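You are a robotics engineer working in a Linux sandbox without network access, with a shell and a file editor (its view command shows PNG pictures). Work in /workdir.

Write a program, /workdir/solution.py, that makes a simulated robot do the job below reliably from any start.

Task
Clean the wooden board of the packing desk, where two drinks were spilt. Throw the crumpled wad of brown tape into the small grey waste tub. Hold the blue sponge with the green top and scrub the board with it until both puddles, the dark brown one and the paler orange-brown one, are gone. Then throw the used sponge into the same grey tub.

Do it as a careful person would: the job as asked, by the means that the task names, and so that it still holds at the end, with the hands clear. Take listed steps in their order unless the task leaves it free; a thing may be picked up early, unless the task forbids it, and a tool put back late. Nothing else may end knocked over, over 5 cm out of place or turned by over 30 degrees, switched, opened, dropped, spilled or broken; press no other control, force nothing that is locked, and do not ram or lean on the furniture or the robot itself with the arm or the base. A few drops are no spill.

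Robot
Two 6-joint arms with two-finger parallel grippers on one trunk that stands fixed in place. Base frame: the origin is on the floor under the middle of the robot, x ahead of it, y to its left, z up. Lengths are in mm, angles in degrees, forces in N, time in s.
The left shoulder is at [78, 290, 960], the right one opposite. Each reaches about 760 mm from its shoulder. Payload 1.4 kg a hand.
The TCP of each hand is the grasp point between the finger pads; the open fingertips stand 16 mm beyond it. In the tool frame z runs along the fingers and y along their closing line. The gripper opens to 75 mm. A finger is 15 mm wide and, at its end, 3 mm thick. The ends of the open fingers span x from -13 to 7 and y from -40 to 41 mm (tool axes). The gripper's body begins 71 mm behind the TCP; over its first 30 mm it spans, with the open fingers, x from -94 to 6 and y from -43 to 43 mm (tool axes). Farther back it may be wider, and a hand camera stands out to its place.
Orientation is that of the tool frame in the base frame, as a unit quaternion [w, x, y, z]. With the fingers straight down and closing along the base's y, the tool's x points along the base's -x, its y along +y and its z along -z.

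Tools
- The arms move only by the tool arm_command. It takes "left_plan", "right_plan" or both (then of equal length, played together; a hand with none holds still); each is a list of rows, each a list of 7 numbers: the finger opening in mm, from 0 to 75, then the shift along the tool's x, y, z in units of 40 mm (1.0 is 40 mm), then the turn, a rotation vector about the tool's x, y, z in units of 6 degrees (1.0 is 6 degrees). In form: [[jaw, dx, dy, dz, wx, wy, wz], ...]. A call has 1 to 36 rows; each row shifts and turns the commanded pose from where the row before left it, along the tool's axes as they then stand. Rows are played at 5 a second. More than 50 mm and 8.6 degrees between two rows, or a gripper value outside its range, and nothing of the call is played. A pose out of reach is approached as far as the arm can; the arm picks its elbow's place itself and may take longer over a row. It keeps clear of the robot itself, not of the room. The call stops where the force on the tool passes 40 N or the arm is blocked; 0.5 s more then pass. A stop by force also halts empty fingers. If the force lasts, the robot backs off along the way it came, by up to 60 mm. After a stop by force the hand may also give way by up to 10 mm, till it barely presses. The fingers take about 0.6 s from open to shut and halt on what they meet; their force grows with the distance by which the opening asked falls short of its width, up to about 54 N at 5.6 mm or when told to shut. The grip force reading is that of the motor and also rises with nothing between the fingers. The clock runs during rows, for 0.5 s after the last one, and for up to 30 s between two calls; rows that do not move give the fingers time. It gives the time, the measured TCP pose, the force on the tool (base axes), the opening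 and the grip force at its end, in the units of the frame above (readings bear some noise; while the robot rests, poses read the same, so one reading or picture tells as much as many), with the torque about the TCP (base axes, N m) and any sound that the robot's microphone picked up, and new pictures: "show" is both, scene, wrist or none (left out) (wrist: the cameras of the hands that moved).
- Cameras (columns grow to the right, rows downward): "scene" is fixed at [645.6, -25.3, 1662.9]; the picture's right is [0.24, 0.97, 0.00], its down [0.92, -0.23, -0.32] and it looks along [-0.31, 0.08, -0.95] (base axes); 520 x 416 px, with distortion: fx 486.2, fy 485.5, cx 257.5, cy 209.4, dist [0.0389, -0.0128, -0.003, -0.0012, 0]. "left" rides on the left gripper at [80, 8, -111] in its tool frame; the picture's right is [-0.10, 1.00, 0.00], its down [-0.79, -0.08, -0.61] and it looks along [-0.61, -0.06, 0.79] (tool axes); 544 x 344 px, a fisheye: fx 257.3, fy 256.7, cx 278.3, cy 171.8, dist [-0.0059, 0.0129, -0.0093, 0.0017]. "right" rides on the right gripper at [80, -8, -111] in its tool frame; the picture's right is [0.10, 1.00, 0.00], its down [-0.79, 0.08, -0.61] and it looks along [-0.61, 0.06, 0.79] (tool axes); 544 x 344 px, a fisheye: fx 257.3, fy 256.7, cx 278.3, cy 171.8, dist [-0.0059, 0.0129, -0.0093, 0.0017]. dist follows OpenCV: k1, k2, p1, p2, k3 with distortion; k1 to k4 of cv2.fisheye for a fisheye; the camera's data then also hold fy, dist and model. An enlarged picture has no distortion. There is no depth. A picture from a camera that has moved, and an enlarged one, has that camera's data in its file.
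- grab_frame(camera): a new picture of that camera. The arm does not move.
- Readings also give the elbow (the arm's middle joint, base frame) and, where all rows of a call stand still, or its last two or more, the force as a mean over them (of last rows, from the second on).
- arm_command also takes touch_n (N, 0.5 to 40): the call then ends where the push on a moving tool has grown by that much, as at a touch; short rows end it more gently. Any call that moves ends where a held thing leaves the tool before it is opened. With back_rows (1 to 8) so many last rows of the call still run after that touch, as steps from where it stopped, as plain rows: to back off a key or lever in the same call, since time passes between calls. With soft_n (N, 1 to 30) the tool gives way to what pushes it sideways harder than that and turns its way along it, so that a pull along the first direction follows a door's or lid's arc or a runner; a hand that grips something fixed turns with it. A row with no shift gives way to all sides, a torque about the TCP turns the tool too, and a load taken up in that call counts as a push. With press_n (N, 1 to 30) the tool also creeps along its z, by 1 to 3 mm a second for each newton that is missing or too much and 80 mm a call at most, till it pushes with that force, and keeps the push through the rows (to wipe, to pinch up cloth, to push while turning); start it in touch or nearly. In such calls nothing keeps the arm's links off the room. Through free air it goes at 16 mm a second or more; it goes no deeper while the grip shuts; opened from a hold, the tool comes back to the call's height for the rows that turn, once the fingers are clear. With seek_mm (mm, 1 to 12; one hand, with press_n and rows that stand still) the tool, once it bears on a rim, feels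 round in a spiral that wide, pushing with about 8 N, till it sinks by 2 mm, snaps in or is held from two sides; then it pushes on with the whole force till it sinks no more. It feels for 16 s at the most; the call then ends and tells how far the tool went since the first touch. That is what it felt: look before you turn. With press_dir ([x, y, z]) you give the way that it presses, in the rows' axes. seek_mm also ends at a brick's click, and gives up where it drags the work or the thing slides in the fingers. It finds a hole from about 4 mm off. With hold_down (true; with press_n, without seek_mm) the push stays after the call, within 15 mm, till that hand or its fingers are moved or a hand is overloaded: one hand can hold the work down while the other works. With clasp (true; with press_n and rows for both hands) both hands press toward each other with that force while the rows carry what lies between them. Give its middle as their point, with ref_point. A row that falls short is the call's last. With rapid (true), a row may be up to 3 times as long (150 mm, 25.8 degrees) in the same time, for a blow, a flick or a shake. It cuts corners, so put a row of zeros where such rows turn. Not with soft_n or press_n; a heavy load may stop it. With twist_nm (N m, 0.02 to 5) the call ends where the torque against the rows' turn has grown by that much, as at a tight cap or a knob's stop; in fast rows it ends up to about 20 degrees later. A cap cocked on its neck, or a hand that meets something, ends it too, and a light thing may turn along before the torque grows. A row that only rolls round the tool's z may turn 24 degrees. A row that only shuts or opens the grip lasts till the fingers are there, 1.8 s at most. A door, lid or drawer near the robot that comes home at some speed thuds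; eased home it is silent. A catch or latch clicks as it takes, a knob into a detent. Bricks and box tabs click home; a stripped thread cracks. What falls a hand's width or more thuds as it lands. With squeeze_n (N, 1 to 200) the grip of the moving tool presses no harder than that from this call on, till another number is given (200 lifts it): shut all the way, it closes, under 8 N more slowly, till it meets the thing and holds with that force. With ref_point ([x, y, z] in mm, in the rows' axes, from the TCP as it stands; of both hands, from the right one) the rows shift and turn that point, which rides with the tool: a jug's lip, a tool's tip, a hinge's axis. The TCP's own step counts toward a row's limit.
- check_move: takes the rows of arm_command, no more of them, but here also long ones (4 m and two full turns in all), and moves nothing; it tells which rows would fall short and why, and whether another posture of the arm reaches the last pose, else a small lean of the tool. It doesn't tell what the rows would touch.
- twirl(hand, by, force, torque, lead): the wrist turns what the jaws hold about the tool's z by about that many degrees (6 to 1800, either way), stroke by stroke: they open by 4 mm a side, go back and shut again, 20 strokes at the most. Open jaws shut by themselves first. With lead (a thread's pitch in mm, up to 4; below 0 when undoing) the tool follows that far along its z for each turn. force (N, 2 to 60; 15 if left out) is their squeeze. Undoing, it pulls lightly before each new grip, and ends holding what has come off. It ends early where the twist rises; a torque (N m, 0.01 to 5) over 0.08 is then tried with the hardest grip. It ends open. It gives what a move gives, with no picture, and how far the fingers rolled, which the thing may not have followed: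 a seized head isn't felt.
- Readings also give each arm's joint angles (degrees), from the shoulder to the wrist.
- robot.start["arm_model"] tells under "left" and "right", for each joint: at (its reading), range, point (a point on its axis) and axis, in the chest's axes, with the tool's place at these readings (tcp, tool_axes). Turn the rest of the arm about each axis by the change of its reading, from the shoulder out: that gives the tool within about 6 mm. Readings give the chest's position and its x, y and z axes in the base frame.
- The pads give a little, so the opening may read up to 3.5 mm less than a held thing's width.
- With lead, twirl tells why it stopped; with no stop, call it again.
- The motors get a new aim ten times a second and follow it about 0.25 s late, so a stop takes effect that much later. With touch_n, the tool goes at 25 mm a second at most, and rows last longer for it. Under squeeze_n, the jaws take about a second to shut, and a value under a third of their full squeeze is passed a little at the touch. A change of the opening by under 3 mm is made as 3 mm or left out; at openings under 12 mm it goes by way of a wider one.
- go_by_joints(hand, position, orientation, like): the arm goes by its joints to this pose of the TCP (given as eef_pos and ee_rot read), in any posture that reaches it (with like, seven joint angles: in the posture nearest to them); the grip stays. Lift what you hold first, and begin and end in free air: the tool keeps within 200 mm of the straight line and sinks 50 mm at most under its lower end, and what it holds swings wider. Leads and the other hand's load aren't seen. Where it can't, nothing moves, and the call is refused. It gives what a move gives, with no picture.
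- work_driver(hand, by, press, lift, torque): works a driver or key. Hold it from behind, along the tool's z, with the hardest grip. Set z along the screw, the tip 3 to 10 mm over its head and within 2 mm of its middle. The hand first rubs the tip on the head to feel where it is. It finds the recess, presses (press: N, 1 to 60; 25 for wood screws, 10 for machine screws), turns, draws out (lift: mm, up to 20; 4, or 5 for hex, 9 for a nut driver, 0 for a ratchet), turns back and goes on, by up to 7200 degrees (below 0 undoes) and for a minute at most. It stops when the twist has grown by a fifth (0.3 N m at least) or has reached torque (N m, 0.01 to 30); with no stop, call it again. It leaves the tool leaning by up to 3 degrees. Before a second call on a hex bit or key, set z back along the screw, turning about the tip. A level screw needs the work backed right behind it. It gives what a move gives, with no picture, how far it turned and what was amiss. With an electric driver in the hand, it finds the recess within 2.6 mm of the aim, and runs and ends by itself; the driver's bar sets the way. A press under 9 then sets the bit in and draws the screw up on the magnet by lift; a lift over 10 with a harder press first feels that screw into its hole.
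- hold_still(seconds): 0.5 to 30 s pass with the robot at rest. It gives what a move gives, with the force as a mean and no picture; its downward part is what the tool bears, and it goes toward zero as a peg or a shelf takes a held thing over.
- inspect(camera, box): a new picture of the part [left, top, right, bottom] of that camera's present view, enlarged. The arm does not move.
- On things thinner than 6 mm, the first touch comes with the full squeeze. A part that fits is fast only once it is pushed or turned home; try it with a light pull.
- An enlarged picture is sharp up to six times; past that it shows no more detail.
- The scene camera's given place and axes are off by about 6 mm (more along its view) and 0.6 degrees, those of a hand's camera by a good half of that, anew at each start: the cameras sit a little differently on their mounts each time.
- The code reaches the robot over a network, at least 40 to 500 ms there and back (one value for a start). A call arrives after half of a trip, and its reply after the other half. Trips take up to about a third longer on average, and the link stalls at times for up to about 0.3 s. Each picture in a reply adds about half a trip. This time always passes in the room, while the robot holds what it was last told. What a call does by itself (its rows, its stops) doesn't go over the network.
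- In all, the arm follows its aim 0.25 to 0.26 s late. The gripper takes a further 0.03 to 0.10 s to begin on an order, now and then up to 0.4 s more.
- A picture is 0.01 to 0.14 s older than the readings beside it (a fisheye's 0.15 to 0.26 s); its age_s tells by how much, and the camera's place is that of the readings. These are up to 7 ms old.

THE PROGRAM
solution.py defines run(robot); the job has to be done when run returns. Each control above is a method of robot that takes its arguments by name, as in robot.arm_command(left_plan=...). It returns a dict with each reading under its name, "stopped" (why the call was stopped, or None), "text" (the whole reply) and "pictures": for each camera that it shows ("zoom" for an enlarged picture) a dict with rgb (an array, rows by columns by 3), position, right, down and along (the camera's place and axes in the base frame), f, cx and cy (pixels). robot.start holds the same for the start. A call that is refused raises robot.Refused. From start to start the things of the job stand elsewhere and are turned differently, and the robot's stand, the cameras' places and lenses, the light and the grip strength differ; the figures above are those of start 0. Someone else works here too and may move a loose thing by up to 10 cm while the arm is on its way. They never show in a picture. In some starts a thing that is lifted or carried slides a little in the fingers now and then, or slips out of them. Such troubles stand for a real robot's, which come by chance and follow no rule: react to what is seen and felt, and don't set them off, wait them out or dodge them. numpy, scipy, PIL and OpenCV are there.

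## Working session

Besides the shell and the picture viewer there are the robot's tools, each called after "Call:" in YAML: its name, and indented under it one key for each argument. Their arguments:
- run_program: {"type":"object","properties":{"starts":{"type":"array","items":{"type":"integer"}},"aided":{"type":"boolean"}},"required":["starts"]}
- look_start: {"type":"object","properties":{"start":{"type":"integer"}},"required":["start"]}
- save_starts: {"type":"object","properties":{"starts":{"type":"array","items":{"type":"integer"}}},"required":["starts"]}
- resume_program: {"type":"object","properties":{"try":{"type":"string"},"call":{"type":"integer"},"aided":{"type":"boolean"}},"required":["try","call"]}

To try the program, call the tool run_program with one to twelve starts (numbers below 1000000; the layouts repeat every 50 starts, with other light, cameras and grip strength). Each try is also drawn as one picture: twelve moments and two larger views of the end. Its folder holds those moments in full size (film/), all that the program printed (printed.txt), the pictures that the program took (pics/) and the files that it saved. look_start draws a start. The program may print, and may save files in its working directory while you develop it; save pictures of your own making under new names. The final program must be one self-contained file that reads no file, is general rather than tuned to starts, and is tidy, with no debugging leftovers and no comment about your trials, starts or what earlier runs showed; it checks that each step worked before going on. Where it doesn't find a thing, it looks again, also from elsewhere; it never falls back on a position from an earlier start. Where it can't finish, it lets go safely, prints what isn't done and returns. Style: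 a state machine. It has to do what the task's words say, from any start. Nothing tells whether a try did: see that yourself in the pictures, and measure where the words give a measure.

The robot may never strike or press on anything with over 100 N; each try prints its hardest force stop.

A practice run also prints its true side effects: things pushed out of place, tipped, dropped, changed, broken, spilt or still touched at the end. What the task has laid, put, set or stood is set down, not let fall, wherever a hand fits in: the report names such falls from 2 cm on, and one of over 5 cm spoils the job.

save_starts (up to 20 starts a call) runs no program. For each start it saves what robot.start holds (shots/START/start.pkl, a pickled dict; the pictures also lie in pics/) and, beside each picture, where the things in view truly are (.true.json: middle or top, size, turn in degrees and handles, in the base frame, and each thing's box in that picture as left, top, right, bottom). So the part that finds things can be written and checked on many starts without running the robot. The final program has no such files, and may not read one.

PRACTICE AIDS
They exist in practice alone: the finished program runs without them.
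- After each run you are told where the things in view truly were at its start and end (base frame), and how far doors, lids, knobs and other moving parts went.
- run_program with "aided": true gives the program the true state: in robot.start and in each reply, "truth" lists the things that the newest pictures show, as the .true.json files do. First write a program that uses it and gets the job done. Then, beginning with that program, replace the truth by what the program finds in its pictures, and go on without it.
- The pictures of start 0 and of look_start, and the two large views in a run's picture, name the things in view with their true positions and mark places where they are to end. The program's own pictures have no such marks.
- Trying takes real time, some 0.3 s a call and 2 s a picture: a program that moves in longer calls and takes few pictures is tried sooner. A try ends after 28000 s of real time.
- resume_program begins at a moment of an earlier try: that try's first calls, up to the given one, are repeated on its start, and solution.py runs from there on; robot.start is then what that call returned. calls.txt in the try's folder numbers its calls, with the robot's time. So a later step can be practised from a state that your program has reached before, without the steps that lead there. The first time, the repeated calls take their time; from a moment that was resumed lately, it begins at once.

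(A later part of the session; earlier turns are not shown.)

```bash
cd /workdir; cat src/5_job.py src/9_debug.py; cat dev/s.py; cat dev/u.py
```

```text
# ----------------------------------------------------------------------------- the job

PARKED = {"left": Pose(np.array([300.0, 390.0, 1030.0]), 20, 18),
          "right": Pose(np.array([270.0, -440.0, 1000.0]), -30, 12)}
# The left hand passes here so that it stays high until it is clear of the cartons.
LEFT_GATE = Pose(np.array([300.0, 160.0, 1020.0]), -25, 18)
LOOKOUTS = [("right", (380, 20)), ("right", (470, -130)), ("left", (340, 130)), ("left", (470, 90))]
SQUEEZE = 15
CARRY_HEIGHT = 30.0
SCRUB_ROUNDS = 4            # of three loops each
ATTEMPTS = {"survey": 25, "search": 3, "take_wad": 7, "bin_wad": 8, "take_sponge": 10, "pass_sponge": 6,
            "scrub": 14, "check_board": 6, "bin_sponge": 8, "recover": 16}


class Job:
    """The states are the methods named in ATTEMPTS; each returns the next, or None at the end."""

    def __init__(self, robot):
        self.robot = robot
        self.left, self.right = Arm(robot, "left"), Arm(robot, "right")
        self.arm = self.right           # the arm at work
        self.state = self.last_state = "survey"
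        self.attempts = dict.fromkeys(ATTEMPTS, 0)
        self.view = self.tub = self.sponge = self.wad = None
        self.puddles = []               # each as the points that it covered at first
        self.unscrubbed = None          # a close view of each puddle
        self.stains = None              # what is still to be scrubbed, once scrubbing has begun
        self.grip = self.green_top = None
        self.opening = OPEN             # with which the hand came down round its load
        self.wad_binned = self.board_clean = self.sponge_binned = False

    def run(self):
        while self.state and self.attempts[self.state] < ATTEMPTS[self.state]:
            self.note("STATE", self.state)
            self.attempts[self.state] += 1
            try:
                self.state = getattr(self, self.state)()
            except (Setback, self.robot.Refused) as setback:
                print(f"{self.state}: {setback}")
                self.note("SETBACK", setback)
                if self.state != "recover":
                    self.state, self.last_state = "recover", self.state
        self.finish()

    # ---- looking

    def scene(self):
        return Map(self.robot.grab_frame(camera="scene")["pictures"]["scene"])

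    def scene_close(self, xy, reach):
        area = around(xy, reach)
        picture = self.robot.start["pictures"]["scene"]
        u, v = project(picture, [(x, y, BOARD_Z) for x in area[:2] for y in area[2:]])
        rows, columns = picture["rgb"].shape[:2]
        box = [int(np.clip(u.min(), 0, columns - 40)), int(np.clip(v.min(), 0, rows - 40)),
               int(np.clip(u.max() + 1, 40, columns)), int(np.clip(v.max() + 1, 40, rows))]
        return Map(self.robot.inspect(camera="scene", box=box)["pictures"]["zoom"], area, 1.0)

    def take_in(self, view):
        """Add what a view shows to what is known."""
        self.tub = self.tub or view.find_tub()
        self.sponge = self.sponge or view.find_sponge()
        if not self.tub:
            return
        tub = view.silhouette(self.tub.surface())
        patches = [patch for patch in view.brown_patches()
                   if self.right.distance(patch.xy) < 730 and not view.sample(tub, patch.xy)]
        self.wad = self.wad or view.wad_among(patches)
        for patch in patches:
            known = any(np.linalg.norm(patch.xy - puddle.mean(axis=0)) < 60 for puddle in self.puddles)
            if patch.area > 1700 and not known and self.stains is None:
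                self.puddles.append(patch.points)

    def missing(self):
        found = {"the tub": self.tub, "the wad": self.wad or self.wad_binned,
                 "the sponge": self.sponge or self.sponge_binned, "a puddle": len(self.puddles) >= 2}
        return [name for name, thing in found.items() if not thing]

    def stand_aside(self, xy):
        """Hold the load over other parts of the board in turn, to give a view of this place."""
        arm = self.arm
        places = [puddle.mean(axis=0) for puddle in self.puddles] + [self.grip.xy, self.tub.xy]
        for place in sorted(places, key=lambda place: -np.linalg.norm(place - xy)):
            pose = Pose(at(place, TRAVEL_Z), arm.radial(place), self.grip.tilt)
            if arm.model.reaches([pose])[0]:
                self.travel(arm, pose, step=20)
                yield

    def tub_stayed(self):
        """Check that the tub is where it was; if it is not, find it anew."""
        if not self.scene().tub_has_moved(self.tub, self.view, self.arm.outline()):
            return True
        self.note("TUB MOVED")
        for _ in self.stand_aside(self.tub.xy):
            view = self.scene()
            tub = view.find_tub()
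            if tub:
                self.view, self.tub = view, tub
                return False
        raise Setback("the tub is out of sight")

    def locate_sponge(self):
        """Renew the arm's offset from where the scene camera sees the held sponge; gives the change."""
        arm = self.arm
        view = self.scene_close(arm.pose.xy - arm.offset[:2], 110)
        change = view.load_offset(view.green, arm.pose.carry(self.green_top) - arm.offset, arm.pose.heading)
        self.note("load located", change, arm.offset)
        change = np.zeros(3) if change is None else at(change, 0)
        arm.offset = arm.offset + change
        return change

    # ---- moving

    def park(self, arm):
        home = PARKED[arm.side]
        if np.linalg.norm(arm.pose.position - home.position) > 25:
            arm.rise_to(TRAVEL_Z)
            arm.move(*([LEFT_GATE, home] if arm is self.left else [home]), step=45)

    def travel(self, arm, pose, step=35):
        """Go to above this pose, high enough to pass over the tub."""
        height = max(TRAVEL_Z + arm.offset[2], pose.z)
        arm.rise_to(height)
        gate = [LEFT_GATE] if arm is self.left and arm.pose.z > 1000 else []
        arm.move(*gate, pose.at_height(height), step=step)

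    def carry(self, pose):
        """Take the load to above this pose, low over the board unless the tub is in the way."""
        arm = self.arm
        above = pose.shifted(CARRY_HEIGHT * UP)
        hand = np.vstack([arm.load, gripper_points(arm.width)])
        start = arm.aim.at_height(above.z)
        swept = np.vstack([start.toward(above, share).carry(hand) for share in np.linspace(0, 1, 30)])
        if crowding(swept, [self.tub.shifted(arm.offset)], 15):
            self.travel(arm, pose, step=20)
        else:
            arm.rise_to(above.z)
        arm.move(above, step=18)

    def go_to_view(self, arm, grip, opening):
        """Go to where the hand camera sees the place of this grip."""
        self.arm = arm
        self.opening = arm.opening = opening
        back = 0.6 * (TRAVEL_Z - grip.z) * np.tan(np.radians(grip.tilt))
        above = grip.shifted(arm.offset).at_height(TRAVEL_Z)
        views = [above.over(above.xy - share * back * unit(grip.heading)) for share in (1, 0.5, 0)]
        self.travel(arm, views[np.argmax(arm.model.reaches(views))])

    def shut_on(self, name):
        arm = self.arm
        arm.set_jaws(0, SQUEEZE)
        self.note("gripped")
        if arm.width < EMPTY_WIDTH:
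            raise Setback(f"the fingers missed {name}")
        self.grip = arm.pose

    def let_go(self, opening):
        """Open the hand and lift it slowly clear; True if the fingers then shut on nothing."""
        arm = self.arm
        arm.set_jaws(opening)
        arm.rise_to(arm.pose.z + 40, step=5)
        arm.set_jaws(0, SQUEEZE)
        self.note("let go")
        return arm.width < EMPTY_WIDTH

    def set_down(self):
        """Put the load on the board.  The hand swerves as it starts to rise, so it opens just after."""
        for _ in range(3):
            self.arm.touch_down(self.grip.z + 10, 7)
            self.note("put")
            self.arm.rise_to(self.arm.pose.z + 4, step=5)
            if self.let_go(self.opening):
                return
        raise Setback("the load clings to a finger")

    def throw(self):
        """Let the load fall into the tub; False if the tub has moved meanwhile."""
        arm = self.arm
        drop = plan_drop(arm, self.tub.shifted(arm.offset), self.grip.tilt)
        if not drop:
            raise Setback("the tub is out of reach")
        self.note("drop", drop)
        self.travel(arm, drop, step=20)
        for _ in range(3):
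            arm.approach(drop)
            if not self.tub_stayed():
                return False
            if self.green_top is not None:
                drop = drop.shifted(self.locate_sponge())
            if np.linalg.norm(drop.xy - arm.pose.xy) < 5:
                break
        self.note("release", drop)
        for _ in range(3):
            if self.let_go(OPEN):
                return True
            arm.approach(drop.shifted(15 * UP))
        raise Setback("the load clings to a finger")

    # ---- states

    def survey(self):
        """With the hands out of the way, see where everything is and what is done."""
        self.park(self.left)
        self.park(self.right)
        view = self.scene()
        stayed = self.tub and not view.tub_has_moved(self.tub, self.view)
        self.tub = view.find_tub() or (self.tub if stayed else None)
        self.view, self.sponge, self.wad = view, None, None
        self.take_in(view)
        self.note("survey", self.tub, self.sponge, self.wad, [p.mean(axis=0) for p in self.puddles])
        return self.next_step("search")

    def search(self):
        """Look again for what is missing: in enlarged pictures, then with the hand cameras."""
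        for xy in product((370, 530, 690), (-200, 20, 240)):
            if self.missing():
                self.take_in(self.scene_close(np.array(xy), 170))
        for side, xy in LOOKOUTS:
            if self.missing():
                arm = self.arm = getattr(self, side)
                arm.move(Pose(at(xy, 1000), arm.radial(np.array(xy)), 10))
                self.take_in(Map(arm.picture()))
                self.park(arm)
        self.note("search", self.tub, self.sponge, self.wad, [p.mean(axis=0) for p in self.puddles])
        return self.next_step("survey")

    def next_step(self, if_missing):
        if self.tub and (self.attempts["bin_wad"] or self.attempts["bin_sponge"]):
            view = self.scene_close(self.tub.xy, 120)
            self.wad_binned |= not self.wad and view.shows_in_tub(self.tub, view.tape, 150)
            self.sponge_binned = view.shows_in_tub(self.tub, view.green | view.blue, 1800)
            self.note("in tub", self.wad_binned, self.sponge_binned)
        if self.missing():
            print("not in sight:", ", ".join(self.missing()))
            return if_missing
        if not self.wad_binned:
            return "take_wad"
        return None if self.sponge_binned else "take_sponge"

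    def sight_wad(self, reach):
        """Renew the arm's offset from where its camera sees the wad."""
        arm = self.arm
        wad = arm.look().find_wad(self.wad.shifted(arm.offset), reach)
        self.note("wad seen", wad)
        if not wad or abs(wrap(wad.yaw - self.wad.yaw, 180)) > 25:
            raise Setback("the wad is not where it was")
        arm.offset = wad.middle - self.wad.middle

    def take_wad(self):
        plans = [(plan_wad_grip(arm, self.wad, [self.tub, self.sponge]), arm) for arm in (self.right, self.left)]
        plans = [(plan[0] + 8 * (arm is self.left), arm, *plan[1:]) for plan, arm in plans if plan]
        if not plans:
            raise Setback("the wad is out of reach")
        _, arm, grip, opening = min(plans, key=lambda plan: plan[0])
        feel = plan_feel(arm, grip, self.view, [self.tub, self.sponge, self.wad])
        if not feel:
            raise Setback("there is no room beside the wad")
        self.note("wad plan", grip, opening, feel)
        self.go_to_view(arm, grip, opening)
        self.sight_wad(45)
        arm.opening = 0
        self.travel(arm, feel.shifted(arm.offset))
        arm.move(feel.shifted(arm.offset + 30 * UP), step=15)
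        arm.touch_down(feel.z + arm.offset[2], 6)
        self.note("felt", arm.pose.z - feel.z)
        if abs(arm.pose.z - feel.z) > 25:
            raise Setback("the fingers do not find the board beside the wad")
        arm.offset = at(arm.offset, arm.pose.z - feel.z)
        arm.rise_to(TRAVEL_Z)
        arm.opening = opening
        self.travel(arm, grip.shifted(arm.offset))
        for height in (62, 35):
            arm.approach(grip.shifted(arm.offset + height * UP))
            self.sight_wad(25)
        grip = grip.shifted(arm.offset)
        arm.approach(grip.shifted(25 * UP))
        arm.centre_on(grip.xy)
        arm.sink_to(grip.z)
        self.note("down", grip)
        arm.look()  # dbg
        self.shut_on("the wad")
        crosswise = arm.width > (WAD.length + WAD.width) / 2
        held = replace(self.wad.shifted(arm.offset), xy=arm.pose.xy, yaw=grip.heading + 90 * crosswise)
        arm.load = arm.pose.in_tool(held.surface())
        self.green_top = None
        return "bin_wad"

    def bin_wad(self):
        return "survey" if self.throw() else "bin_wad"

    def sight_sponge(self, expected, grip, back, reach):
        """Look at the sponge; gives it and the grip on it, as they will read once the hand is down.

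        The hand leans some degrees from its reading, so the sponge is seen to lean and seems
        to drift as the hand comes down.
        """
        view = self.arm.look()
        fit = view.find_sponge(expected, reach)
        self.note("sponge seen", view.fits)
        if not fit:
            raise Setback("the sponge is not where it was")
        drift = (self.arm.pose.z - fit.box.top) * fit.upright[:2]
        sponge = replace(fit.box, xy=fit.box.xy + drift)
        heading = grip.heading + wrap(sponge.yaw - grip.heading, 180)
        roll = -np.degrees(fit.upright[:2] @ unit(heading + 90))
        return sponge, sponge_grip(sponge, heading, grip.tilt, grip.roll + roll, back)

    def grip_sponge(self, arm, planned):
        back = (self.sponge.xy - planned.xy) @ unit(planned.heading)
        self.go_to_view(arm, planned, OPEN)
        sponge, grip = self.sight_sponge(self.sponge.shifted(arm.offset), planned, back, 45)
        arm.move(grip.at_height(arm.aim.z), grip.shifted(32 * UP), step=15)
        sponge, grip = self.sight_sponge(sponge, planned, back, 20)
        arm.approach(grip.shifted(29 * UP))
        arm.centre_on(grip.xy)
        board = grip.z - SPONGE_GRIP_HEIGHT
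        arm.touch_down(board, 6)
        self.note("felt", arm.pose.z - board, grip)
        if arm.pose.z - board > 16:
            raise Setback("a finger has come down on the sponge")
        sponge = sponge.shifted((arm.pose.z - board) * UP)
        arm.rise_to(arm.pose.z + SPONGE_GRIP_HEIGHT, step=6)
        self.note("down")
        arm.look()  # dbg
        arm.offset = sponge.middle - self.sponge.middle
        self.shut_on("the sponge")
        arm.load = arm.pose.in_tool(sponge.surface())
        self.green_top = arm.pose.in_tool(green_layer_of(sponge).surface())

    def take_sponge(self):
        arm = self.right
        options = sponge_grips(arm, self.sponge, [self.tub], [SCRUB_TILT])
        grip = arm.model.cheapest([(cost, with_reserve(arm, pose), pose) for cost, pose in options if cost < 40])
        if not grip:
            return "pass_sponge"
        if self.stains is None:
            self.unscrubbed = [self.scene_close(puddle.mean(axis=0), 110) for puddle in self.puddles]
        self.grip_sponge(arm, grip)
        if self.stains is None:
            self.stains = sorted(self.puddles, key=lambda puddle: arm.distance(puddle.mean(axis=0)))
        return "scrub" if self.stains else "check_board"

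    def pass_sponge(self):
        """Lay the sponge where, and turn it so that, the right hand can take it for scrubbing."""
        for arm in (self.left, self.right):
            plan = plan_handover(arm, self.right, self.view, self.sponge, self.tub)
            if plan:
                grip, put = plan
                self.note("stage", grip, put)
                self.grip_sponge(arm, grip)
                self.carry(replace(put.shifted(arm.offset), roll=self.grip.roll))
                self.set_down()
                return "survey"
        raise Setback("the sponge is out of reach")

    def scrub(self):
        arm, stain = self.right, self.stains[0]
        headings = arm.radial(stain.mean(axis=0)) + np.array([0, -15, 15, -30, 30, -50, 50])
        for _ in range(3):
            loop = plan_scrub(arm, stain + arm.offset[:2], self.grip, self.tub.shifted(arm.offset), headings)
            if not loop:
                raise Setback("a stain is out of reach")
            middle = loop[0].over(np.mean([pose.xy for pose in loop], axis=0))
            headings = [middle.heading]
            self.carry(scrubbing_aim(middle).at_height(middle.z))
            if not self.tub_stayed():
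                return "scrub"
            if np.linalg.norm(self.locate_sponge()) < 5:
                break
        arm.touch_down(middle.z, SCRUB_GIVE)
        self.note("down", stain.mean(axis=0), middle, len(loop), np.ptp([p.xy for p in loop], axis=0))
        arm.look()  # dbg
        depth = arm.aim.z
        for count in range(SCRUB_ROUNDS):
            poses = [middle.toward(pose, size) for size in (1, 0.6, 1) for pose in loop[::(-1) ** count]]
            arm.slide(*(scrubbing_aim(pose).at_height(depth) for pose in poses + [middle]), step=22)
            self.note("rubbed", arm.pose.z - depth)
        arm.rise_to(arm.pose.z + CARRY_HEIGHT)
        self.stains.pop(0)
        return "scrub" if self.stains else "check_board"

    def check_board(self):
        """Look closely at where the puddles were; whatever is left is scrubbed again."""
        stains = []
        for puddle, before in zip(self.puddles, self.unscrubbed):
            xy = puddle.mean(axis=0)
            residue = None
            for _ in self.stand_aside(xy):
                residue = self.scene_close(xy, 110).residue(puddle, before)
                if residue is not None:
                    break
            if residue is None:
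                raise Setback("a puddle's place is out of sight")
            self.note("residue", xy, len(residue), residue.mean(axis=0) if len(residue) else "")
            if len(residue):
                stains.append(residue)
        self.board_clean = not stains
        self.stains = stains if self.attempts["check_board"] < 4 else []
        return "scrub" if self.stains else "bin_sponge"

    def bin_sponge(self):
        return "survey" if self.throw() else "bin_sponge"

    def recover(self):
        """After a setback: go on with the load if it is still held, or else start from a fresh look."""
        arm = self.arm
        if not arm.holds():
            self.let_go(self.opening)
            return "survey"
        if self.last_state == "pass_sponge":
            self.set_down()
            return "survey"
        arm.rise_to(TRAVEL_Z + arm.offset[2])
        return self.last_state

    def finish(self):
        """Leave the hands empty and clear, and tell what is not done."""
        try:
            if self.arm.holds():
                self.carry(self.grip)
                self.set_down()
            self.park(self.left)
            self.park(self.right)
        except (Setback, self.robot.Refused) as setback:
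            print(f"finish: {setback}")
        for puddle, b in zip(self.puddles, self.unscrubbed or []): self.note("end", len(self.scene_close(puddle.mean(axis=0), 110).residue(puddle, b)))  # dbg
        steps = {"the wad is not in the tub": self.wad_binned, "the board is not clean": self.board_clean,
                 "the sponge is not in the tub": self.sponge_binned}
        undone = [text for text, done in steps.items() if not done]
        print("Not done: " + "; ".join(undone) if undone else "Done.")


def run(robot):
    Job(robot).run()


# ---- development wrapper
np.set_printoptions(precision=1, suppress=True, linewidth=250)
class Spy:
    def __init__(s, r):
        s.r = r; s.start = r.start; s.Refused = r.Refused; s.truth = {}; s.t = 0; s.p = 0; s.n = 0; s.side = 'right'; s.see(r.start); s.out = open('log.txt', 'w')
    def say(s, *a): print(*map(_fmt, a), file=s.out, flush=True)
    def see(s, rep):
        for t in rep.get('truth') or []: s.truth[t['name']] = t
        s.t = rep.get('time_s', s.t)
    def __getattr__(s, name):
        f = getattr(s.r, name)
        def g(**kw):
            rep = f(**kw); s.see(rep); s.n += 1; s.p += len(rep.get('pictures') or {})
            if name == 'arm_command':
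                s.side = 'left' if 'left_plan' in kw else 'right'
                if rep['stopped']: print('  !!', s.n, rep['stopped'][:200], file=s.out)
                for l in rep['text'].split('\n'):
                    if 'reach' in l or 'sound' in l or 'heard' in l or 'thud' in l or 'microphone' in l: print('  !!', s.n, l[:200], file=s.out)
            return rep
        return g
def _fmt(a):
    if isinstance(a, Box): return f'Box({a.xy} yaw {wrap(a.yaw,180):.0f} foot {a.foot:.1f})'
    if isinstance(a, Pose): return f'Pose({a.position} {a.angles})'
    if isinstance(a, list): return '<'+' '.join(map(_fmt,a))+'>'
    if isinstance(a, Fit): return f'{_fmt(a.box)} m{a.misfit:.2f} l{a.lean:.1f}'
    if isinstance(a, (float, np.floating)): return f'{a:.2f}'
    return str(a)
def _note(self, *args):
    s = self.robot; arm = getattr(self, s.side); o = ''
    if s.truth and args[0] != 'STATE':
        for n in ('tape wad', 'sponge', 'desk waste tub'):
            t = s.truth.get(n)
            if t and (np.linalg.norm(np.array(t['centre'][:2]) - arm.pose.xy) < 60 or args[0] == 'end'): o += f" T:{n.split()[-1]}{np.array(t['centre'])}"
    print(f'#{s.n} t{s.t:.0f} p{s.p}', *map(_fmt, args), '' if args[0] == 'STATE' else f'|{s.side[0]} {arm.pose.position} {arm.pose.angles} w{arm.width} F{arm.force}' + o, file=s.out, flush=True)
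Job.note = _note
def run(robot):
    Job(Spy(robot)).run()
import sys,glob,re,os
ds=sorted(glob.glob('/workdir/runs/*'))
ds=ds[-int(sys.argv[1]):] if len(sys.argv)==2 else [d for d in ds if int(sys.argv[1])<=int(os.path.basename(d)[:3])<=int(sys.argv[2])]
short={'survey':'S','search':'SEARCH','take_wad':'tw','bin_wad':'bw','take_sponge':'ts','pass_sponge':'ps','scrub':'sc','check_board':'ck','bin_sponge':'bs','recover':'REC'}
for d in ds:
    if not os.path.exists(d+'/log.txt'): print(d,'no log'); continue
    L=open(d+'/log.txt').read().split('\n'); o=[];x=[]
    for l in L:
        m=re.search(r'STATE (\w+)',l)
        if m: o.append(short.get(m[1],m[1]))
        if 'SETBACK' in l or 'MOVED' in l or ('!!' in l and 'thud' not in l): x.append(l.split('|')[0][:170])
        m=re.search(r'gripped.* w([\d.]+)',l)
        if m: o.append(f'w{float(m[1]):.0f}')
        m=re.search(r'residue \[.*?\] (\d+)',l)
        if m: o.append(f'r{m[1]}')
        if 'load located None' in l: o.append('?')
        m=re.search(r'p\d+ end (\d+)',l)
        if m: o.append(f'e{m[1]}')
    print(os.path.basename(d),' '.join(o))
    for l in x[:8]: print('      ',l)
    if len(x)>8: print('       ...',len(x))
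import sys,time,json,glob,os
from PIL import Image
exec(''.join(open('/workdir/src/'+f).read() for f in ['1_head.py','2_vision.py','3_arm.py','4_plan.py','5_job.py']))
np.set_printoptions(precision=2,suppress=True,linewidth=200)
def pic(f):
    f=f[:-4] if f.endswith('.png') else f
    p=json.load(open(f+'.json'));p={k:(np.array(v) if isinstance(v,list) else v) for k,v in p.items()}
    p['rgb']=np.array(Image.open(f+'.png').convert('RGB'));return p
def tcp_of(p,side):
    s=1 if side=='left' else -1
    C=np.array([[-0.1*s,1,0],[-0.79,-0.08*s,-0.61],[-0.61,-0.06*s,0.79]]).T
    R=np.array([p['right'],p['down'],p['along']]).T@np.linalg.inv(C)
    return p['position']-R@[80,8*s,-111]
def show(ims,n,out='/workdir/view/a.png'):
    H=max(i.shape[0] for i in ims);W=max(i.shape[1] for i in ims);o=[]
    for i in ims:
        if i.ndim==2: i=np.dstack([i]*3)
        c=np.zeros((H+2,W+2,3),'u1');c[:i.shape[0],:i.shape[1]]=i.clip(0,255);o.append(c)
    while len(o)%n:o.append(o[0]*0)
    Image.fromarray(np.vstack([np.hstack(o[k:k+n]) for k in range(0,len(o),n)])).save(out)
def outline(im,m,c):
    cv2.drawContours(im,cv2.findContours(m.astype('u1'),cv2.RETR_LIST,cv2.CHAIN_APPROX_NONE)[0],-1,c,1)
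def u8(v): return v.rgb.clip(0,255).astype('u1').copy()
def pose_of(p,side):
    s=1 if side=='left' else -1
    C=np.array([[-0.1*s,1,0],[-0.79,-0.08*s,-0.61],[-0.61,-0.06*s,0.79]]).T
    R=np.array([p['right'],p['down'],p['along']]).T@np.linalg.inv(C)
    U,_,V=np.linalg.svd(R);R=U@V
    return Pose.of(p['position']-R@[80.3,8.3*s,-110.4],R)
def closeup(f,width):
    p=pic(f);ps=pose_of(p,'left' if 'left' in f else 'right')
    v=CloseUp(p,[ps.carry(finger_points(width,s)) for s in(-1,1)]);v.pose=ps;return v
def draw(v,*boxes):
    im=(255*(v.rgb.clip(0,255)/255)**.7).astype('u1').copy()
    if hasattr(v,'hidden'): outline(im,v.hidden,(0,255,255))
    for box in boxes:
      if box:
        for r in v.cells_of(box.surface()): cv2.circle(im,(int(round(r[1])),int(round(r[0]))),1,(255,0,0),-1)
    return im
def fs(fits): return ' '.join(f'[{x.box.xy} y{wrap(x.box.yaw,180):.1f} f{x.box.foot:.1f} m{x.misfit:.2f} l{x.lean:.1f}]' for x in fits if x)
```

```bash
cd /workdir; ls runs | tail -12; head -40 runs/022_start0/log.txt | cut -c1-260; echo; head -50 runs/022_start21/log.txt | cut -c1-260
```

```text
018_start3
018_start5
018_start6
019_start5
020_start5
021_start5
022_start0
022_start21
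022_start22
022_start24
022_start3
022_start6
#0 t0 p0 STATE survey 
#3 t6 p1 survey Box([531.2  -7.9] yaw 40 foot 750.0) Box([392.  214.7] yaw -17 foot 750.0) Box([443.5 -67.2] yaw -42 foot 750.0) <[380.9  64.9] [ 602.1 -123.5]> |r [ 265.1 -440.1  997.3] [-30.4  11.2  -0.5] w75.0 F[-3.2  3.1 -2.1]
#3 t6 p1 STATE take_wad 
#3 t6 p1 wad plan Pose([439.8 -71.9 774.4] [-38.8  25.   10. ]) 48.15 Pose([399.8  -2.6 767.2] [-38.8  25.   10. ]) |r [ 265.1 -440.1  997.3] [-30.4  11.2  -0.5] w75.0 F[-3.2  3.1 -2.1]
#5 t12 p2 wad seen Box([446.3 -82.2] yaw -34 foot 750.0) |r [416.3 -57.4 865.9] [-38.6  24.5   9.8] w47.9 F[-4.2 -3.   0. ] T:wad[454. -75. 760.]
   td [403.2 -16.2 770.5] 5.61 5.41 [-1.   0.8  2.3]
   td [403.6 -15.6 762.9] 5.81 5.41 [-0.6 -0.3  3.2]
   td [403.5 -15.6 762.1] 12.61 5.41 [-2.3 -1.3  6.2]
#11 t19 p2 felt -5.09 |r [403.5 -15.6 762.1] [-38.5  24.9  10.4] w0.0 F[-2.3 -1.3  6.2]
#15 t25 p3 wad seen Box([444.9 -85.3] yaw -34 foot 744.9) |r [445.3 -85.9 841. ] [-39.1  25.3  10.6] w47.8 F[ 0.2 -0.4  2. ] T:wad[454. -75. 760.]
#17 t27 p4 wad seen Box([448.8 -82.1] yaw -33 foot 744.9) |r [442.1 -89.8 804.8] [-39.   25.4  10.5] w47.8 F[-0.2  0.6  1.9] T:wad[454. -75. 760.]
#21 t31 p4 down Pose([445.  -86.8 769.3] [-38.8  25.   10. ]) |r [448.5 -84.3 768.9] [-38.8  25.4  10.4] w47.8 F[ 0.2 -0.3  1. ] T:wad[454. -75. 760.]
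#23 t35 p5 gripped |r [447.7 -83.8 767.5] [-38.7  25.2  10.5] w21.4 F[0.6 0.1 2.4] T:wad[453. -78. 760.]
#23 t35 p5 STATE bin_wad 
#23 t35 p5 drop Pose([535.2 -20.9 839.7] [30.2 25.2  0. ]) |r [447.7 -83.8 767.5] [-38.7  25.2  10.5] w21.4 F[0.6 0.1 2.4] T:wad[453. -78. 760.]
  !! 24 stopped in row 4 (right hand): the held thing left the tool; the commanded pose is now the measured one
#24 t37 p5 SETBACK the right arm stopped: stopped in row 4 (right hand): the held thing left the tool; the commanded pose is now the measured one |r [443.1 -86.8 800.6] [-38.8  24.6   9.3] w0.0 F[ 0.  -1.   0.6] T:wad[451. -81. 760.]
#24 t37 p5 STATE recover 
#28 t48 p5 let go |r [440.8 -87.7 842.5] [-38.7  24.3   8.4] w0.0 F[ 0.4  0.5 -0.9] T:wad[451. -81. 760.]
#28 t48 p5 STATE survey 
#31 t51 p6 survey Box([524.6  76.5] yaw 41 foot 750.0) Box([392.1 215.1] yaw -17 foot 750.0) Box([440.8 -71.8] yaw -46 foot 750.0) <[380.9  64.9] [ 602.1 -123.5]> |r [ 269.3 -438.1 1000.3] [-30.3  12.2  -0.3] w0.0 F[-2.1  1.6 -2.9]
#32 t51 p7 in tub False False |r [ 269.3 -438.1 1000.3] [-30.3  12.2  -0.3] w0.0 F[-2.1  1.6 -2.9]
#32 t51 p7 STATE take_wad 
#32 t51 p7 wad plan Pose([440.8 -71.8 770.5] [-46.1  25.    0. ]) 56.00 Pose([483.1 -56.4 767.5] [-46.1  25.    0. ]) |r [ 269.3 -438.1 1000.3] [-30.3  12.2  -0.3] w0.0 F[-2.1  1.6 -2.9]
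#34 t57 p8 wad seen Box([447.2 -92.1] yaw -39 foot 744.9) |r [426.  -67.6 865.7] [-45.6  24.5   0. ] w55.9 F[-3.5 -4.  -0.1] T:wad[451. -81. 760.]
   td [492.  -73.2 767.2] 6.87 7.77 [-1.2  0.5  0.9]
   td [491.8 -73.1 764.5] 13.07 7.77 [-0.7  0.8  4.9]
#39 t64 p8 felt -2.96 |r [491.8 -73.1 764.5] [-46.3  25.2   0.9] w0.0 F[-0.7  0.8  4.9] T:wad[451. -81. 760.]
#43 t69 p9 wad seen Box([444.8 -90.2] yaw -39 foot 747.0) |r [449.1 -90.8 840.8] [-46.   25.    0.8] w55.6 F[ 0.6 -0.3  0.7] T:wad[451. -81. 760.]
#45 t72 p10 wad seen Box([444.7 -85.5] yaw -39 foot 747.0) |r [446.1 -91.7 802.4] [-46.1  25.    0.6] w55.6 F[ 0.5 -1.6  1.5] T:wad[451. -81. 760.]
#49 t76 p10 down Pose([444.7 -85.5 767.5] [-46.1  25.    0. ]) |r [446.7 -81.8 766.4] [-46.   24.9   0.7] w55.6 F[-0.4 -0.6  1.5] T:wad[451. -81. 760.]
#51 t80 p11 gripped |r [446.1 -83.2 764.5] [-46.   25.1   0.3] w24.8 F[2.  1.4 1.5] T:wad[450. -82. 760.]
#51 t80 p11 STATE bin_wad 
#51 t80 p11 drop Pose([526.9  61.6 840. ] [37.8 41.1  0. ]) |r [446.1 -83.2 764.5] [-46.   25.1   0.3] w24.8 F[2.  1.4 1.5] T:wad[450. -82. 760.]
#55 t88 p12 release Pose([526.9  61.6 840. ] [37.8 41.1  0. ]) |r [529.5  64.4 846.3] [37.7 41.8 -0. ] w24.8 F[-0.1  0.4  3. ] T:wad[527.  75. 849.] T:tub[535.  68. 780.]
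#58 t98 p12 let go |r [527.2  62.7 883.9] [37.8 40.2  0.1] w0.0 F[ 1.4  0.4 -0.6] T:wad[521.  68. 764.] T:tub[535.  68. 780.]
#58 t98 p12 STATE survey 
#60 t102 p13 survey Box([524.6  76.5] yaw 41 foot 750.0) Box([392.  215.2] yaw -17 foot 750.0) None <[380.9  64.9] [ 602.1 -123.5]> |r [ 270.1 -438.3  999.8] [-30.1  12.1   0. ] w0.0 F[-2.   0.2 -2.2]
#61 t102 p14 in tub True False |r [ 270.1 -438.3  999.8] [-30.1  12.1   0. ] w0.0 F[-2.   0.2 -2.2]
#61 t102 p14 STATE take_sponge 

#0 t0 p0 STATE survey 
#3 t7 p1 survey Box([468.2  52.3] yaw 45 foot 750.0) Box([349.4 186.3] yaw 31 foot 750.0) Box([411.3 112.3] yaw 37 foot 750.0) <[304.   70.3] [ 528.1 -120.4]> |r [ 268. -439.  999.] [-30.2  11.7  -0.4] w74.9 F[-3.6  4.  -3.6]
#3 t7 p1 STATE take_wad 
#3 t7 p1 wad plan Pose([407.9 117.2 774. ] [ 35.6  35.  -10. ]) 48.02 Pose([362.9 117.2 766.9] [ 35.6  35.  -10. ]) |r [ 268. -439.  999.] [-30.2  11.7  -0.4] w74.9 F[-3.6  4.  -3.6]
#5 t14 p2 wad seen Box([423.1  94.5] yaw 31 foot 750.0) |r [376.7  92.2 868.9] [35.  35.2 -9.7] w47.9 F[-1.5 -5.1  0.7] T:wad[428.  96. 760.]
   td [377.1 101.7 770.4] 7.48 7.28 [0.  0.  2.4]
   td [377.3 102.  765.2] 10.08 7.28 [-0.6 -1.7  4.1]
   td [377.3 101.9 764.9] 14.98 7.28 [-2.1 -3.5  6. ]
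#11 t22 p2 felt -1.96 |r [377.3 101.9 764.9] [35.2 35.7 -9.8] w0.0 F[-2.1 -3.5  6. ] T:wad[428.  96. 760.]
#15 t29 p3 wad seen Box([427.3  93.8] yaw 32 foot 748.0) |r [421.5 101.2 838.7] [ 35.2  35.9 -10.1] w47.5 F[-0.2  0.8  1.1] T:wad[428.  96. 760.]
#17 t31 p4 wad seen Box([426.4  92.3] yaw 32 foot 748.0) |r [422.9 100.2 807. ] [ 35.2  35.9 -10. ] w47.5 F[-1.6 -1.1  2. ] T:wad[428.  96. 760.]
#19 t34 p4 down Pose([422.9  97.2 772.1] [ 35.6  35.  -10. ]) |r [424.4  98.7 772.2] [ 35.2  35.9 -10. ] w47.5 F[-1.2 -0.6  2.2] T:wad[428.  96. 760.]
#21 t38 p5 gripped |r [424.2  97.5 769.8] [ 35.3  35.5 -10. ] w21.7 F[-2.9 -3.5  1.3] T:wad[426.  99. 761.]
#21 t38 p5 STATE bin_wad 
#21 t38 p5 drop Pose([484.6  30.7 842. ] [38.1 35.5  0. ]) |r [424.2  97.5 769.8] [ 35.3  35.5 -10. ] w21.7 F[-2.9 -3.5  1.3] T:wad[426.  99. 761.]
  !! 22 stopped in row 6 (right hand): the held thing left the tool; the commanded pose is now the measured one
#22 t42 p5 SETBACK the right arm stopped: stopped in row 6 (right hand): the held thing left the tool; the commanded pose is now the measured one |r [421.   94.2 820.5] [ 35.7  34.1 -10.3] w0.0 F[-0.3  0.3 -0.2] T:wad[430.  78. 757.]
#22 t42 p5 STATE recover 
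#26 t52 p5 let go |r [419.7  92.6 859.1] [ 36.   33.  -10.5] w0.8 F[ 2.4  3.2 -0.6] T:wad[430.  78. 757.]
#26 t52 p5 STATE survey 
#29 t58 p6 survey Box([468.4  52. ] yaw 45 foot 750.0) Box([349.4 186.3] yaw 31 foot 750.0) None <[304.   70.3] [ 528.1 -120.4]> |r [ 269.6 -441.2  998.4] [-30.1  11.8  -0.3] w0.8 F[-3.7  3.3 -3.3]
#30 t58 p7 in tub False False |r [ 269.6 -441.2  998.4] [-30.1  11.8  -0.3] w0.8 F[-3.7  3.3 -3.3]
#30 t58 p7 STATE search 
  !! 40 right hand out of reach, approached as far as the arm can: row 16 (row 16: joint 4 at its end (1 is at the shoulder); short by 19.0 mm and 3.0 degrees)
#48 t88 p19 search Box([468.4  52. ] yaw 45 foot 750.0) Box([349.4 186.3] yaw 31 foot 750.0) Box([422.2  79.1] yaw 45 foot 750.0) <[304.   70.3] [ 528.1 -120.4]> |l [ 297.9  390.5 1029. ] [20.  18.1  0.9] w74.9 F[-0.8 -2.8 -4.2]
#49 t88 p20 in tub False False |l [ 297.9  390.5 1029. ] [20.  18.1  0.9] w74.9 F[-0.8 -2.8 -4.2]
#49 t88 p20 STATE take_wad 
#49 t88 p20 wad plan Pose([422.2  79.1 776.5] [137.3  15.  -10. ]) 75.00 Pose([365.8  99.6 767. ] [137.3  15.  -10. ]) |l [ 297.9  390.5 1029. ] [20.  18.1  0.9] w74.9 F[-0.8 -2.8 -4.2]
#51 t98 p21 wad seen None |r [459.3  41.8 868.8] [134.7  14.8 -10.6] w74.9 F[-5.3 -5.4 -0.6] T:wad[430.  78. 757.] T:tub[485.  38. 780.]
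#51 t98 p21 SETBACK the wad is not where it was |r [459.3  41.8 868.8] [134.7  14.8 -10.6] w74.9 F[-5.3 -5.4 -0.6] T:wad[430.  78. 757.] T:tub[485.  38. 780.]
#51 t98 p21 STATE recover 
#54 t109 p21 let go |r [457.   43.5 913.1] [135.4  15.1 -10.1] w0.0 F[-0.9 -0.5 -0.3] T:wad[430.  78. 757.] T:tub[485.  38. 780.]
#54 t109 p21 STATE survey 
#56 t116 p22 survey Box([468.5  52. ] yaw 45 foot 750.0) Box([349.4 186.3] yaw 31 foot 750.0) None <[304.   70.3] [ 528.1 -120.4]> |r [ 262.1 -438.   996.6] [-31.2  12.3  -0.1] w0.0 F[2.5 0.4 0.6]
#57 t116 p23 in tub False False |r [ 262.1 -438.   996.6] [-31.2  12.3  -0.1] w0.0 F[2.5 0.4 0.6]
#57 t116 p23 STATE search 
  !! 67 right hand out of reach, approached as far as the arm can: row 16 (row 16: joint 4 at its end (1 is at the shoulder); short by 17.0 mm and 3.0 degrees)
#75 t147 p35 search Box([468.5  52. ] yaw 45 foot 750.0) Box([349.4 186.3] yaw 31 foot 750.0) Box([422.8  79.7] yaw 44 foot 750.0) <[304.   70.3] [ 528.1 -120.4]> |l [ 296.6  389.2 1028. ] [20.3 17.7  0.7] w74.9 F[-2.2 -2.4 -3.7]
#76 t147 p36 in tub False False |l [ 296.6  389.2 1028. ] [20.3 17.7  0.7] w74.9 F[-2.2 -2.4 -3.7]
#76 t147 p36 STATE take_wad 
#76 t147 p36 wad plan Pose([422.8  79.7 776.5] [137.3  15.  -10. ]) 75.00 Pose([366.5 100.3 767. ] [137.3  15.  -10. ]) |l [ 296.6  389.2 1028. ] [20.3 17.7  0.7] w74.9 F[-2.2 -2.4 -3.7]
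#78 t157 p37 wad seen None |r [461.5  42.3 867.6] [135.2  14.7 -11.1] w74.5 F[-3.2 -2.7  0.4] T:wad[430.  78. 757.] T:tub[485.  38. 780.]
#78 t157 p37 SETBACK the wad is not where it was |r [461.5  42.3 867.6] [135.2  14.7 -11.1] w74.5 F[-3.2 -2.7  0.4] T:wad[430.  78. 757.] T:tub[485.  38. 780.]
#78 t157 p37 STATE recover 
#81 t167 p37 let go |r [459.6  43.9 914.7] [135.3  14.9 -10.8] w0.0 F[1.8 1.7 1.8] T:wad[430.  78. 757.] T:tub[485.  38. 780.]
#81 t167 p37 STATE survey 
#83 t174 p38 survey Box([468.4  52. ] yaw 45 foot 750.0) Box([349.4 186.3] yaw 31 foot 750.0) None <[304.   70.3] [ 528.1 -120.4]> |r [ 260.8 -439.8  993.1] [-31.3  12.5   0.2] w0.0 F[-1.1  2.5 -2.3]
#84 t174 p39 in tub False False |r [ 260.8 -439.8  993.1] [-31.3  12.5   0.2] w0.0 F[-1.1  2.5 -2.3]
#84 t174 p39 STATE search 
  !! 94 right hand out of reach, approached as far as the arm can: row 16 (row 16: joint 4 at its end (1 is at the shoulder); short by 11.0 mm and 2.0 degrees)
```

```bash
cd /workdir; cat runs/022_start22/log.txt | cut -c1-260
```

```text
#0 t0 p0 STATE survey 
#3 t6 p1 survey Box([569.1  46.5] yaw -45 foot 750.0) Box([431.5 205.1] yaw 29 foot 750.0) Box([472.6  19.9] yaw -16 foot 750.0) <[374.3  63.8] [ 597.8 -123. ]> |r [ 266.8 -438.   996.9] [-30.1  11.5  -0.4] w75.0 F[-2.9  4.  -3.1]
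#3 t6 p1 STATE take_wad 
#3 t6 p1 wad plan Pose([472.6  19.9 770.5] [16.8 25.   0. ]) 64.74 Pose([464.8 -24.4 767.5] [16.8 25.   0. ]) |r [ 266.8 -438.   996.9] [-30.1  11.5  -0.4] w75.0 F[-2.9  4.  -3.1]
#5 t13 p2 wad seen Box([497.4  34.4] yaw -5 foot 750.0) |r [448.2   9.1 868.4] [16.6 25.2  0.4] w65.1 F[-4.2 -4.8 -1.3] T:wad[490.  10. 760.]
   td [493.1  -7.5 774.6] 10.98 7.68 [2.2 2.1 5. ]
   td [493.2  -7.6 774.2] 15.28 7.68 [2.8 1.6 5.4]
#10 t20 p2 felt 6.74 |r [493.2  -7.6 774.2] [16.6 25.8 -0.1] w0.0 F[2.8 1.6 5.4] T:wad[490.  10. 760.]
#15 t26 p3 wad seen Box([489.7  27.4] yaw -8 foot 756.7) |r [497.4  34.8 842.2] [17.  25.3  0.6] w65.1 F[0.6 0.9 1.2] T:wad[490.  10. 760.]
#17 t28 p4 wad seen Box([488.8  25.9] yaw -4 foot 756.7) |r [485.8  25.8 795.8] [16.9 23.8 -0. ] w65.1 F[ 5.9  5.6 -1.3] T:wad[490.  10. 760.]
#22 t34 p4 down Pose([488.8  25.9 777.2] [16.8 25.   0. ]) |r [492.   30.  776.3] [16.8 25.7  0.7] w65.1 F[-1.2 -1.1  2.8] T:wad[490.  10. 760.]
#24 t38 p5 gripped |r [491.9  30.3 775.9] [17.1 25.7  0.6] w28.1 F[-4.1 -3.1  2.7] T:wad[485.  18. 760.]
#24 t38 p5 STATE bin_wad 
#24 t38 p5 drop Pose([582.2  50.5 852.4] [33.9 49.7  0. ]) |r [491.9  30.3 775.9] [17.1 25.7  0.6] w28.1 F[-4.1 -3.1  2.7] T:wad[485.  18. 760.]
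#28 t44 p6 TUB MOVED |r [582.2  52.6 859.4] [34.  50.5 -0.1] w28.1 F[-2.5 -0.4  2. ] T:wad[579.  44. 833.] T:tub[593.  27. 780.]
#31 t49 p7 STATE bin_wad 
#31 t49 p7 drop Pose([588.1  43.  852.4] [33.  49.7  0. ]) |r [377.8  64.5 865.4] [49.3 25.3  0.2] w28.1 F[ 5.1  4.4 -0.8] T:wad[375.  44. 847.]
#35 t55 p8 release Pose([588.1  43.  852.4] [33.  49.7  0. ]) |r [590.4  47.  860.2] [33.5 50.5  0. ] w28.1 F[-0.7 -0.5  1.4] T:wad[587.  39. 833.] T:tub[593.  27. 780.]
#38 t65 p8 let go |r [587.9  43.4 895. ] [33.1 48.6  0.1] w0.0 F[-0.9 -1.  -2.1] T:wad[568.  36. 764.] T:tub[593.  27. 780.]
#38 t65 p8 STATE survey 
#40 t69 p9 survey Box([575.  39.] yaw -41 foot 750.0) Box([431.5 205.1] yaw 29 foot 750.0) None <[374.3  63.8] [ 597.8 -123. ]> |r [ 269.9 -440.8  999.6] [-30.2  12.3  -0.2] w0.0 F[ 0.2  0.9 -1.5]
#41 t69 p10 in tub True False |r [ 269.9 -440.8  999.6] [-30.2  12.3  -0.2] w0.0 F[ 0.2  0.9 -1.5]
#41 t69 p10 STATE take_sponge 
#45 t76 p13 sponge seen <Box([434.7 211.7] yaw 26 foot 797.3) m0.42 l2.4> |r [399.5 180.6 874. ] [28.4 45.3  0.3] w74.8 F[-3.3 -6.4  0.3] T:sponge[451. 194. 766.]
#47 t79 p14 sponge seen <Box([436.4 207. ] yaw 25 foot 795.4) m0.27 l1.7> |r [427.7 208.7 843.1] [27.  45.8  1.9] w74.8 F[-0.3  0.9  1.1] T:sponge[451. 194. 766.]
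   td [431.4 205.5 797.3] 10.31 8.21 [-0.8  0.2  2.5]
   td [431.4 204.4 790.8] 9.71 8.21 [-1.5 -1.   1.9]
   td [431.4 204.6 782.7] 8.11 8.21 [-3.8 -4.6  3.7]
   td [431.7 205.6 782.4] 15.91 8.21 [-5.6 -7.5  4. ]
#54 t86 p14 felt -6.24 Pose([430.9 203.3 798.6] [25.  45.   1.5]) |r [431.7 205.6 782.4] [25.5 45.6  2.2] w74.5 F[-5.6 -7.5  4. ] T:sponge[451. 194. 766.]
#55 t88 p14 down |r [428.7 200.  785.1] [25.4 44.   1.1] w74.8 F[ 0.2 -0.3 -3.5] T:sponge[451. 194. 766.]
#57 t94 p15 gripped |r [430.9 201.1 791.8] [25.3 44.4  1.1] w35.9 F[-0.3  1.  -1.3] T:sponge[454. 192. 768.]
#57 t94 p15 STATE scrub 
#61 t98 p17 load located [-5.2 -1.3] [ 4.8  0.7 15.2] |r [359.5  49.8 817.4] [34.  38.7  0.8] w34.9 F[ 3.8  5.8 -2.8] T:sponge[379.  42. 795.]
#65 t101 p19 load located [-0.6  0.7] [-0.4 -0.6 15.2] |r [354.5  44.7 817.6] [34.1 38.6  0.8] w34.9 F[ 2.9  3.4 -1.8] T:sponge[375.  37. 795.]
   td [357.2  48.4 796. ] 5.00 7.60 [-2.  -2.4  3.3]
   td [357.5  51.2 784.8] 13.40 7.60 [-0.5 -0.7  5.9]
   td [359.6  52.7 780.5] 20.30 7.60 [-3.7 -5.  11.4]
   td [360.6  53.  779.3] 23.40 7.60 [-3.2 -4.8 11.8]
#70 t107 p19 down [374.3  63.8] Pose([368.8  56.9 791.8] [34.2 44.4  1.1]) 12 [74.8 82.2] |r [360.6  53.  779.3] [34.  41.8  1.2] w35.3 F[-3.2 -4.8 11.8] T:sponge[382.  44. 766.]
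  !! 72 stopped in row 3 (right hand): the force on the tool passed its limit at 40 N (the readings are from after the stop); the commanded pose is now the measured one
#72 t109 p20 SETBACK the right arm stopped: stopped in row 3 (right hand): the force on the tool passed its limit at 40 N (the readings are from after the stop); the commanded pose is now the measured one |r [367.9  57.6 782.5] [34.4 40.8  0.5] w34.9 F[0.  0.6
#72 t109 p20 STATE recover 
#74 t114 p20 STATE scrub 
#77 t116 p22 load located [-3.6 10.3] [-1.1  0.1 15.2] |r [355.2  59.3 819.7] [-0.4 38.9  1.5] w34.6 F[-1.8 -5.8  0.5] T:sponge[382.  40. 801.]
#80 t117 p24 load located [ 0.1 -0. ] [-4.7 10.5 15.2] |r [351.9  70.4 819.9] [-0.3 38.9  1.6] w34.6 F[-2.7 -8.4  0.6] T:sponge[379.  51. 801.]
   td [353.5  74.3 790.1] 1.40 0.30 [-0.7 -0.2  2.1]
   td [354.1  75.9 781.8] 9.00 0.30 [-0.5 -2.3  4.4]
   td [356.2  75.7 778.2] 13.70 0.30 [-1.6 -2.1  6.9]
   td [356.1  76.2 777. ] 16.10 0.30 [-2.2 -0.7  7.2]
#85 t124 p24 down [374.3  63.8] Pose([369.1  73.4 791.8] [-0.8 44.4  1.1]) 12 [45.9 88.6] |r [356.1  76.2 777. ] [-1.1 40.5  1.7] w35.1 F[-2.2 -0.7  7.2] T:sponge[383.  56. 766.]
#88 t134 p25 rubbed 15.20 |r [364.   70.  776.1] [-1.7 42.3  1.4] w32.5 F[-2.1 -7.1  7.6] T:sponge[393.  48. 766.]
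#90 t144 p25 rubbed 15.60 |r [363.4  87.2 776.5] [-0.7 41.9  4. ] w32.5 F[1.2 4.2 5.3] T:sponge[390.  69. 766.]
#92 t154 p25 rubbed 15.40 |r [362.1  69.1 776.3] [-1.8 42.   1. ] w32.5 F[-1.1 -6.3  7.2] T:sponge[391.  47. 766.]
#94 t164 p25 rubbed 15.90 |r [363.   85.8 776.8] [-1.  41.7  3.8] w31.5 F[1.1 3.7 5.6] T:sponge[390.  66. 766.]
#95 t165 p25 STATE scrub 
#99 t171 p27 load located [ 16.4 -27.7] [-4.6 10.4 15.2] |r [ 586.8 -135.6  820.1] [68.1 39.4  0.7] w31.1 F[5.1 0.9 0.3] T:sponge[ 590. -124.  801.]
#102 t172 p29 load located [ 0.1 -1.4] [ 11.7 -17.3  15.2] |r [ 602.1 -164.   820.2] [68.  39.3  0.8] w31.1 F[-14.9   0.1  -0.3] T:sponge[ 605. -151.  801.]
   td [ 604.2 -163.   789.4] 1.00 1.70 [ 0.9 -0.3  1. ]
   td [ 606.2 -162.4  780.5] 9.80 1.70 [ 4.2 -0.2  3.5]
   td [ 606.5 -161.   778. ] 16.20 1.70 [-1.9 -1.9  5.3]
#106 t178 p29 down [ 597.8 -123. ] Pose([ 608.5 -147.1  791.8] [68.2 44.4  1.1]) 12 [64.  65.1] |r [ 606.5 -161.   778. ] [68.4 40.1  0.4] w31.3 F[-1.9 -1.9  5.3] T:sponge[ 609. -151.  767.]
#109 t188 p30 rubbed 0.20 |r [ 594.7 -164.5  762. ] [67.6 39.5  4.9] w31.3 F[ 9.  -0.5  4.2] T:sponge[ 611. -153.  766.]
#111 t198 p30 rubbed 14.70 |r [ 608.9 -147.3  776.5] [69.6 42.5  1. ] w31.3 F[7.5 2.4 3.5] T:sponge[ 612. -133.  766.]
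#113 t207 p30 rubbed -2.70 |r [ 598.6 -160.8  759.1] [68.  40.   3.1] w31.3 F[11.1  0.6  0.3] T:sponge[ 620. -148.  767.]
#115 t217 p30 rubbed 14.70 |r [ 611.4 -148.8  776.5] [69.4 42.5  0.4] w31.3 F[7.1 2.5 3.5] T:sponge[ 615. -134.  766.]
#116 t218 p30 STATE check_board 
#119 t223 p31 residue [374.3  63.8] 0  |r [ 597.8 -125.5  869.6] [18.6 43.   0.4] w31.1 F[ 6.7  0.9 -0.1] T:sponge[ 615. -128.  846.]
#122 t229 p32 residue [ 597.8 -123. ] 0  |r [431.4 197.  883.9] [53.  44.5  0.4] w31.1 F[ -8.5 -11.3  -1.5] T:sponge[451. 195. 857.]
#122 t229 p32 STATE bin_sponge 
#122 t229 p32 drop Pose([577.7  20.  872.7] [-38.7  44.4  24. ]) |r [431.4 197.  883.9] [53.  44.5  0.4] w31.1 F[ -8.5 -11.3  -1.5] T:sponge[451. 195. 857.]
#126 t235 p34 load located [-7.4 31.6] [ 11.8 -18.7  15.2] |r [579.   21.  877.1] [-38.1  44.   24.4] w31.1 F[2.6 2.9 1.1] T:wad[568.  36. 764.] T:sponge[599.   1. 856.] T:tub[593.  27. 780.]
#129 t237 p36 load located [-2.6  4.5] [ 4.4 13.  15.2] |r [570.2  49.3 868.4] [-38.2  43.7  24.1] w31.1 F[-7.  -7.5 -0.4] T:wad[568.  36. 764.] T:sponge[592.  26. 848.] T:tub[593.  27. 780.]
#132 t238 p38 load located [-0.5  0.9] [ 1.8 17.4 15.2] |r [568.4  54.2 872.9] [-38.3  43.8  23.9] w31.1 F[-6.2 -6.8 -0.7] T:wad[568.  36. 764.] T:sponge[591.  31. 853.] T:tub[593.  27. 780.]
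#132 t238 p38 release Pose([567.2  57.  872.7] [-38.7  44.4  24. ]) |r [568.4  54.2 872.9] [-38.3  43.8  23.9] w31.1 F[-6.2 -6.8 -0.7] T:wad[568.  36. 764.] T:sponge[591.  31. 853.] T:tub[593.  27. 780.]
#135 t248 p38 let go |r [568.6  54.1 914.6] [-39.   43.7  23.3] w0.0 F[-3.  -2.6 -1.1] T:wad[568.  36. 764.] T:sponge[592.  24. 784.] T:tub[592.  28. 780.]
#135 t248 p38 STATE survey 
#137 t252 p39 survey Box([575.  39.] yaw -41 foot 750.0) Box([575.5  29. ] yaw -49 foot 750.0) None <[374.3  63.8] [ 597.8 -123. ]> |r [ 272.5 -442.4  999.6] [-29.8  11.7  -0.6] w0.0 F[-2.9  3.2 -4. ]
#138 t252 p40 in tub True True |r [ 272.5 -442.4  999.6] [-29.8  11.7  -0.6] w0.0 F[-2.9  3.2 -4. ]
#139 t252 p41 end 0 |r [ 272.5 -442.4  999.6] [-29.8  11.7  -0.6] w0.0 F[-2.9  3.2 -4. ] T:wad[568.  36. 764.] T:sponge[592.  24. 784.] T:tub[592.  28. 780.]
#140 t252 p42 end 0 |r [ 272.5 -442.4  999.6] [-29.8  11.7  -0.6] w0.0 F[-2.9  3.2 -4. ] T:wad[568.  36. 764.] T:sponge[592.  24. 784.] T:tub[592.  28. 780.]
```

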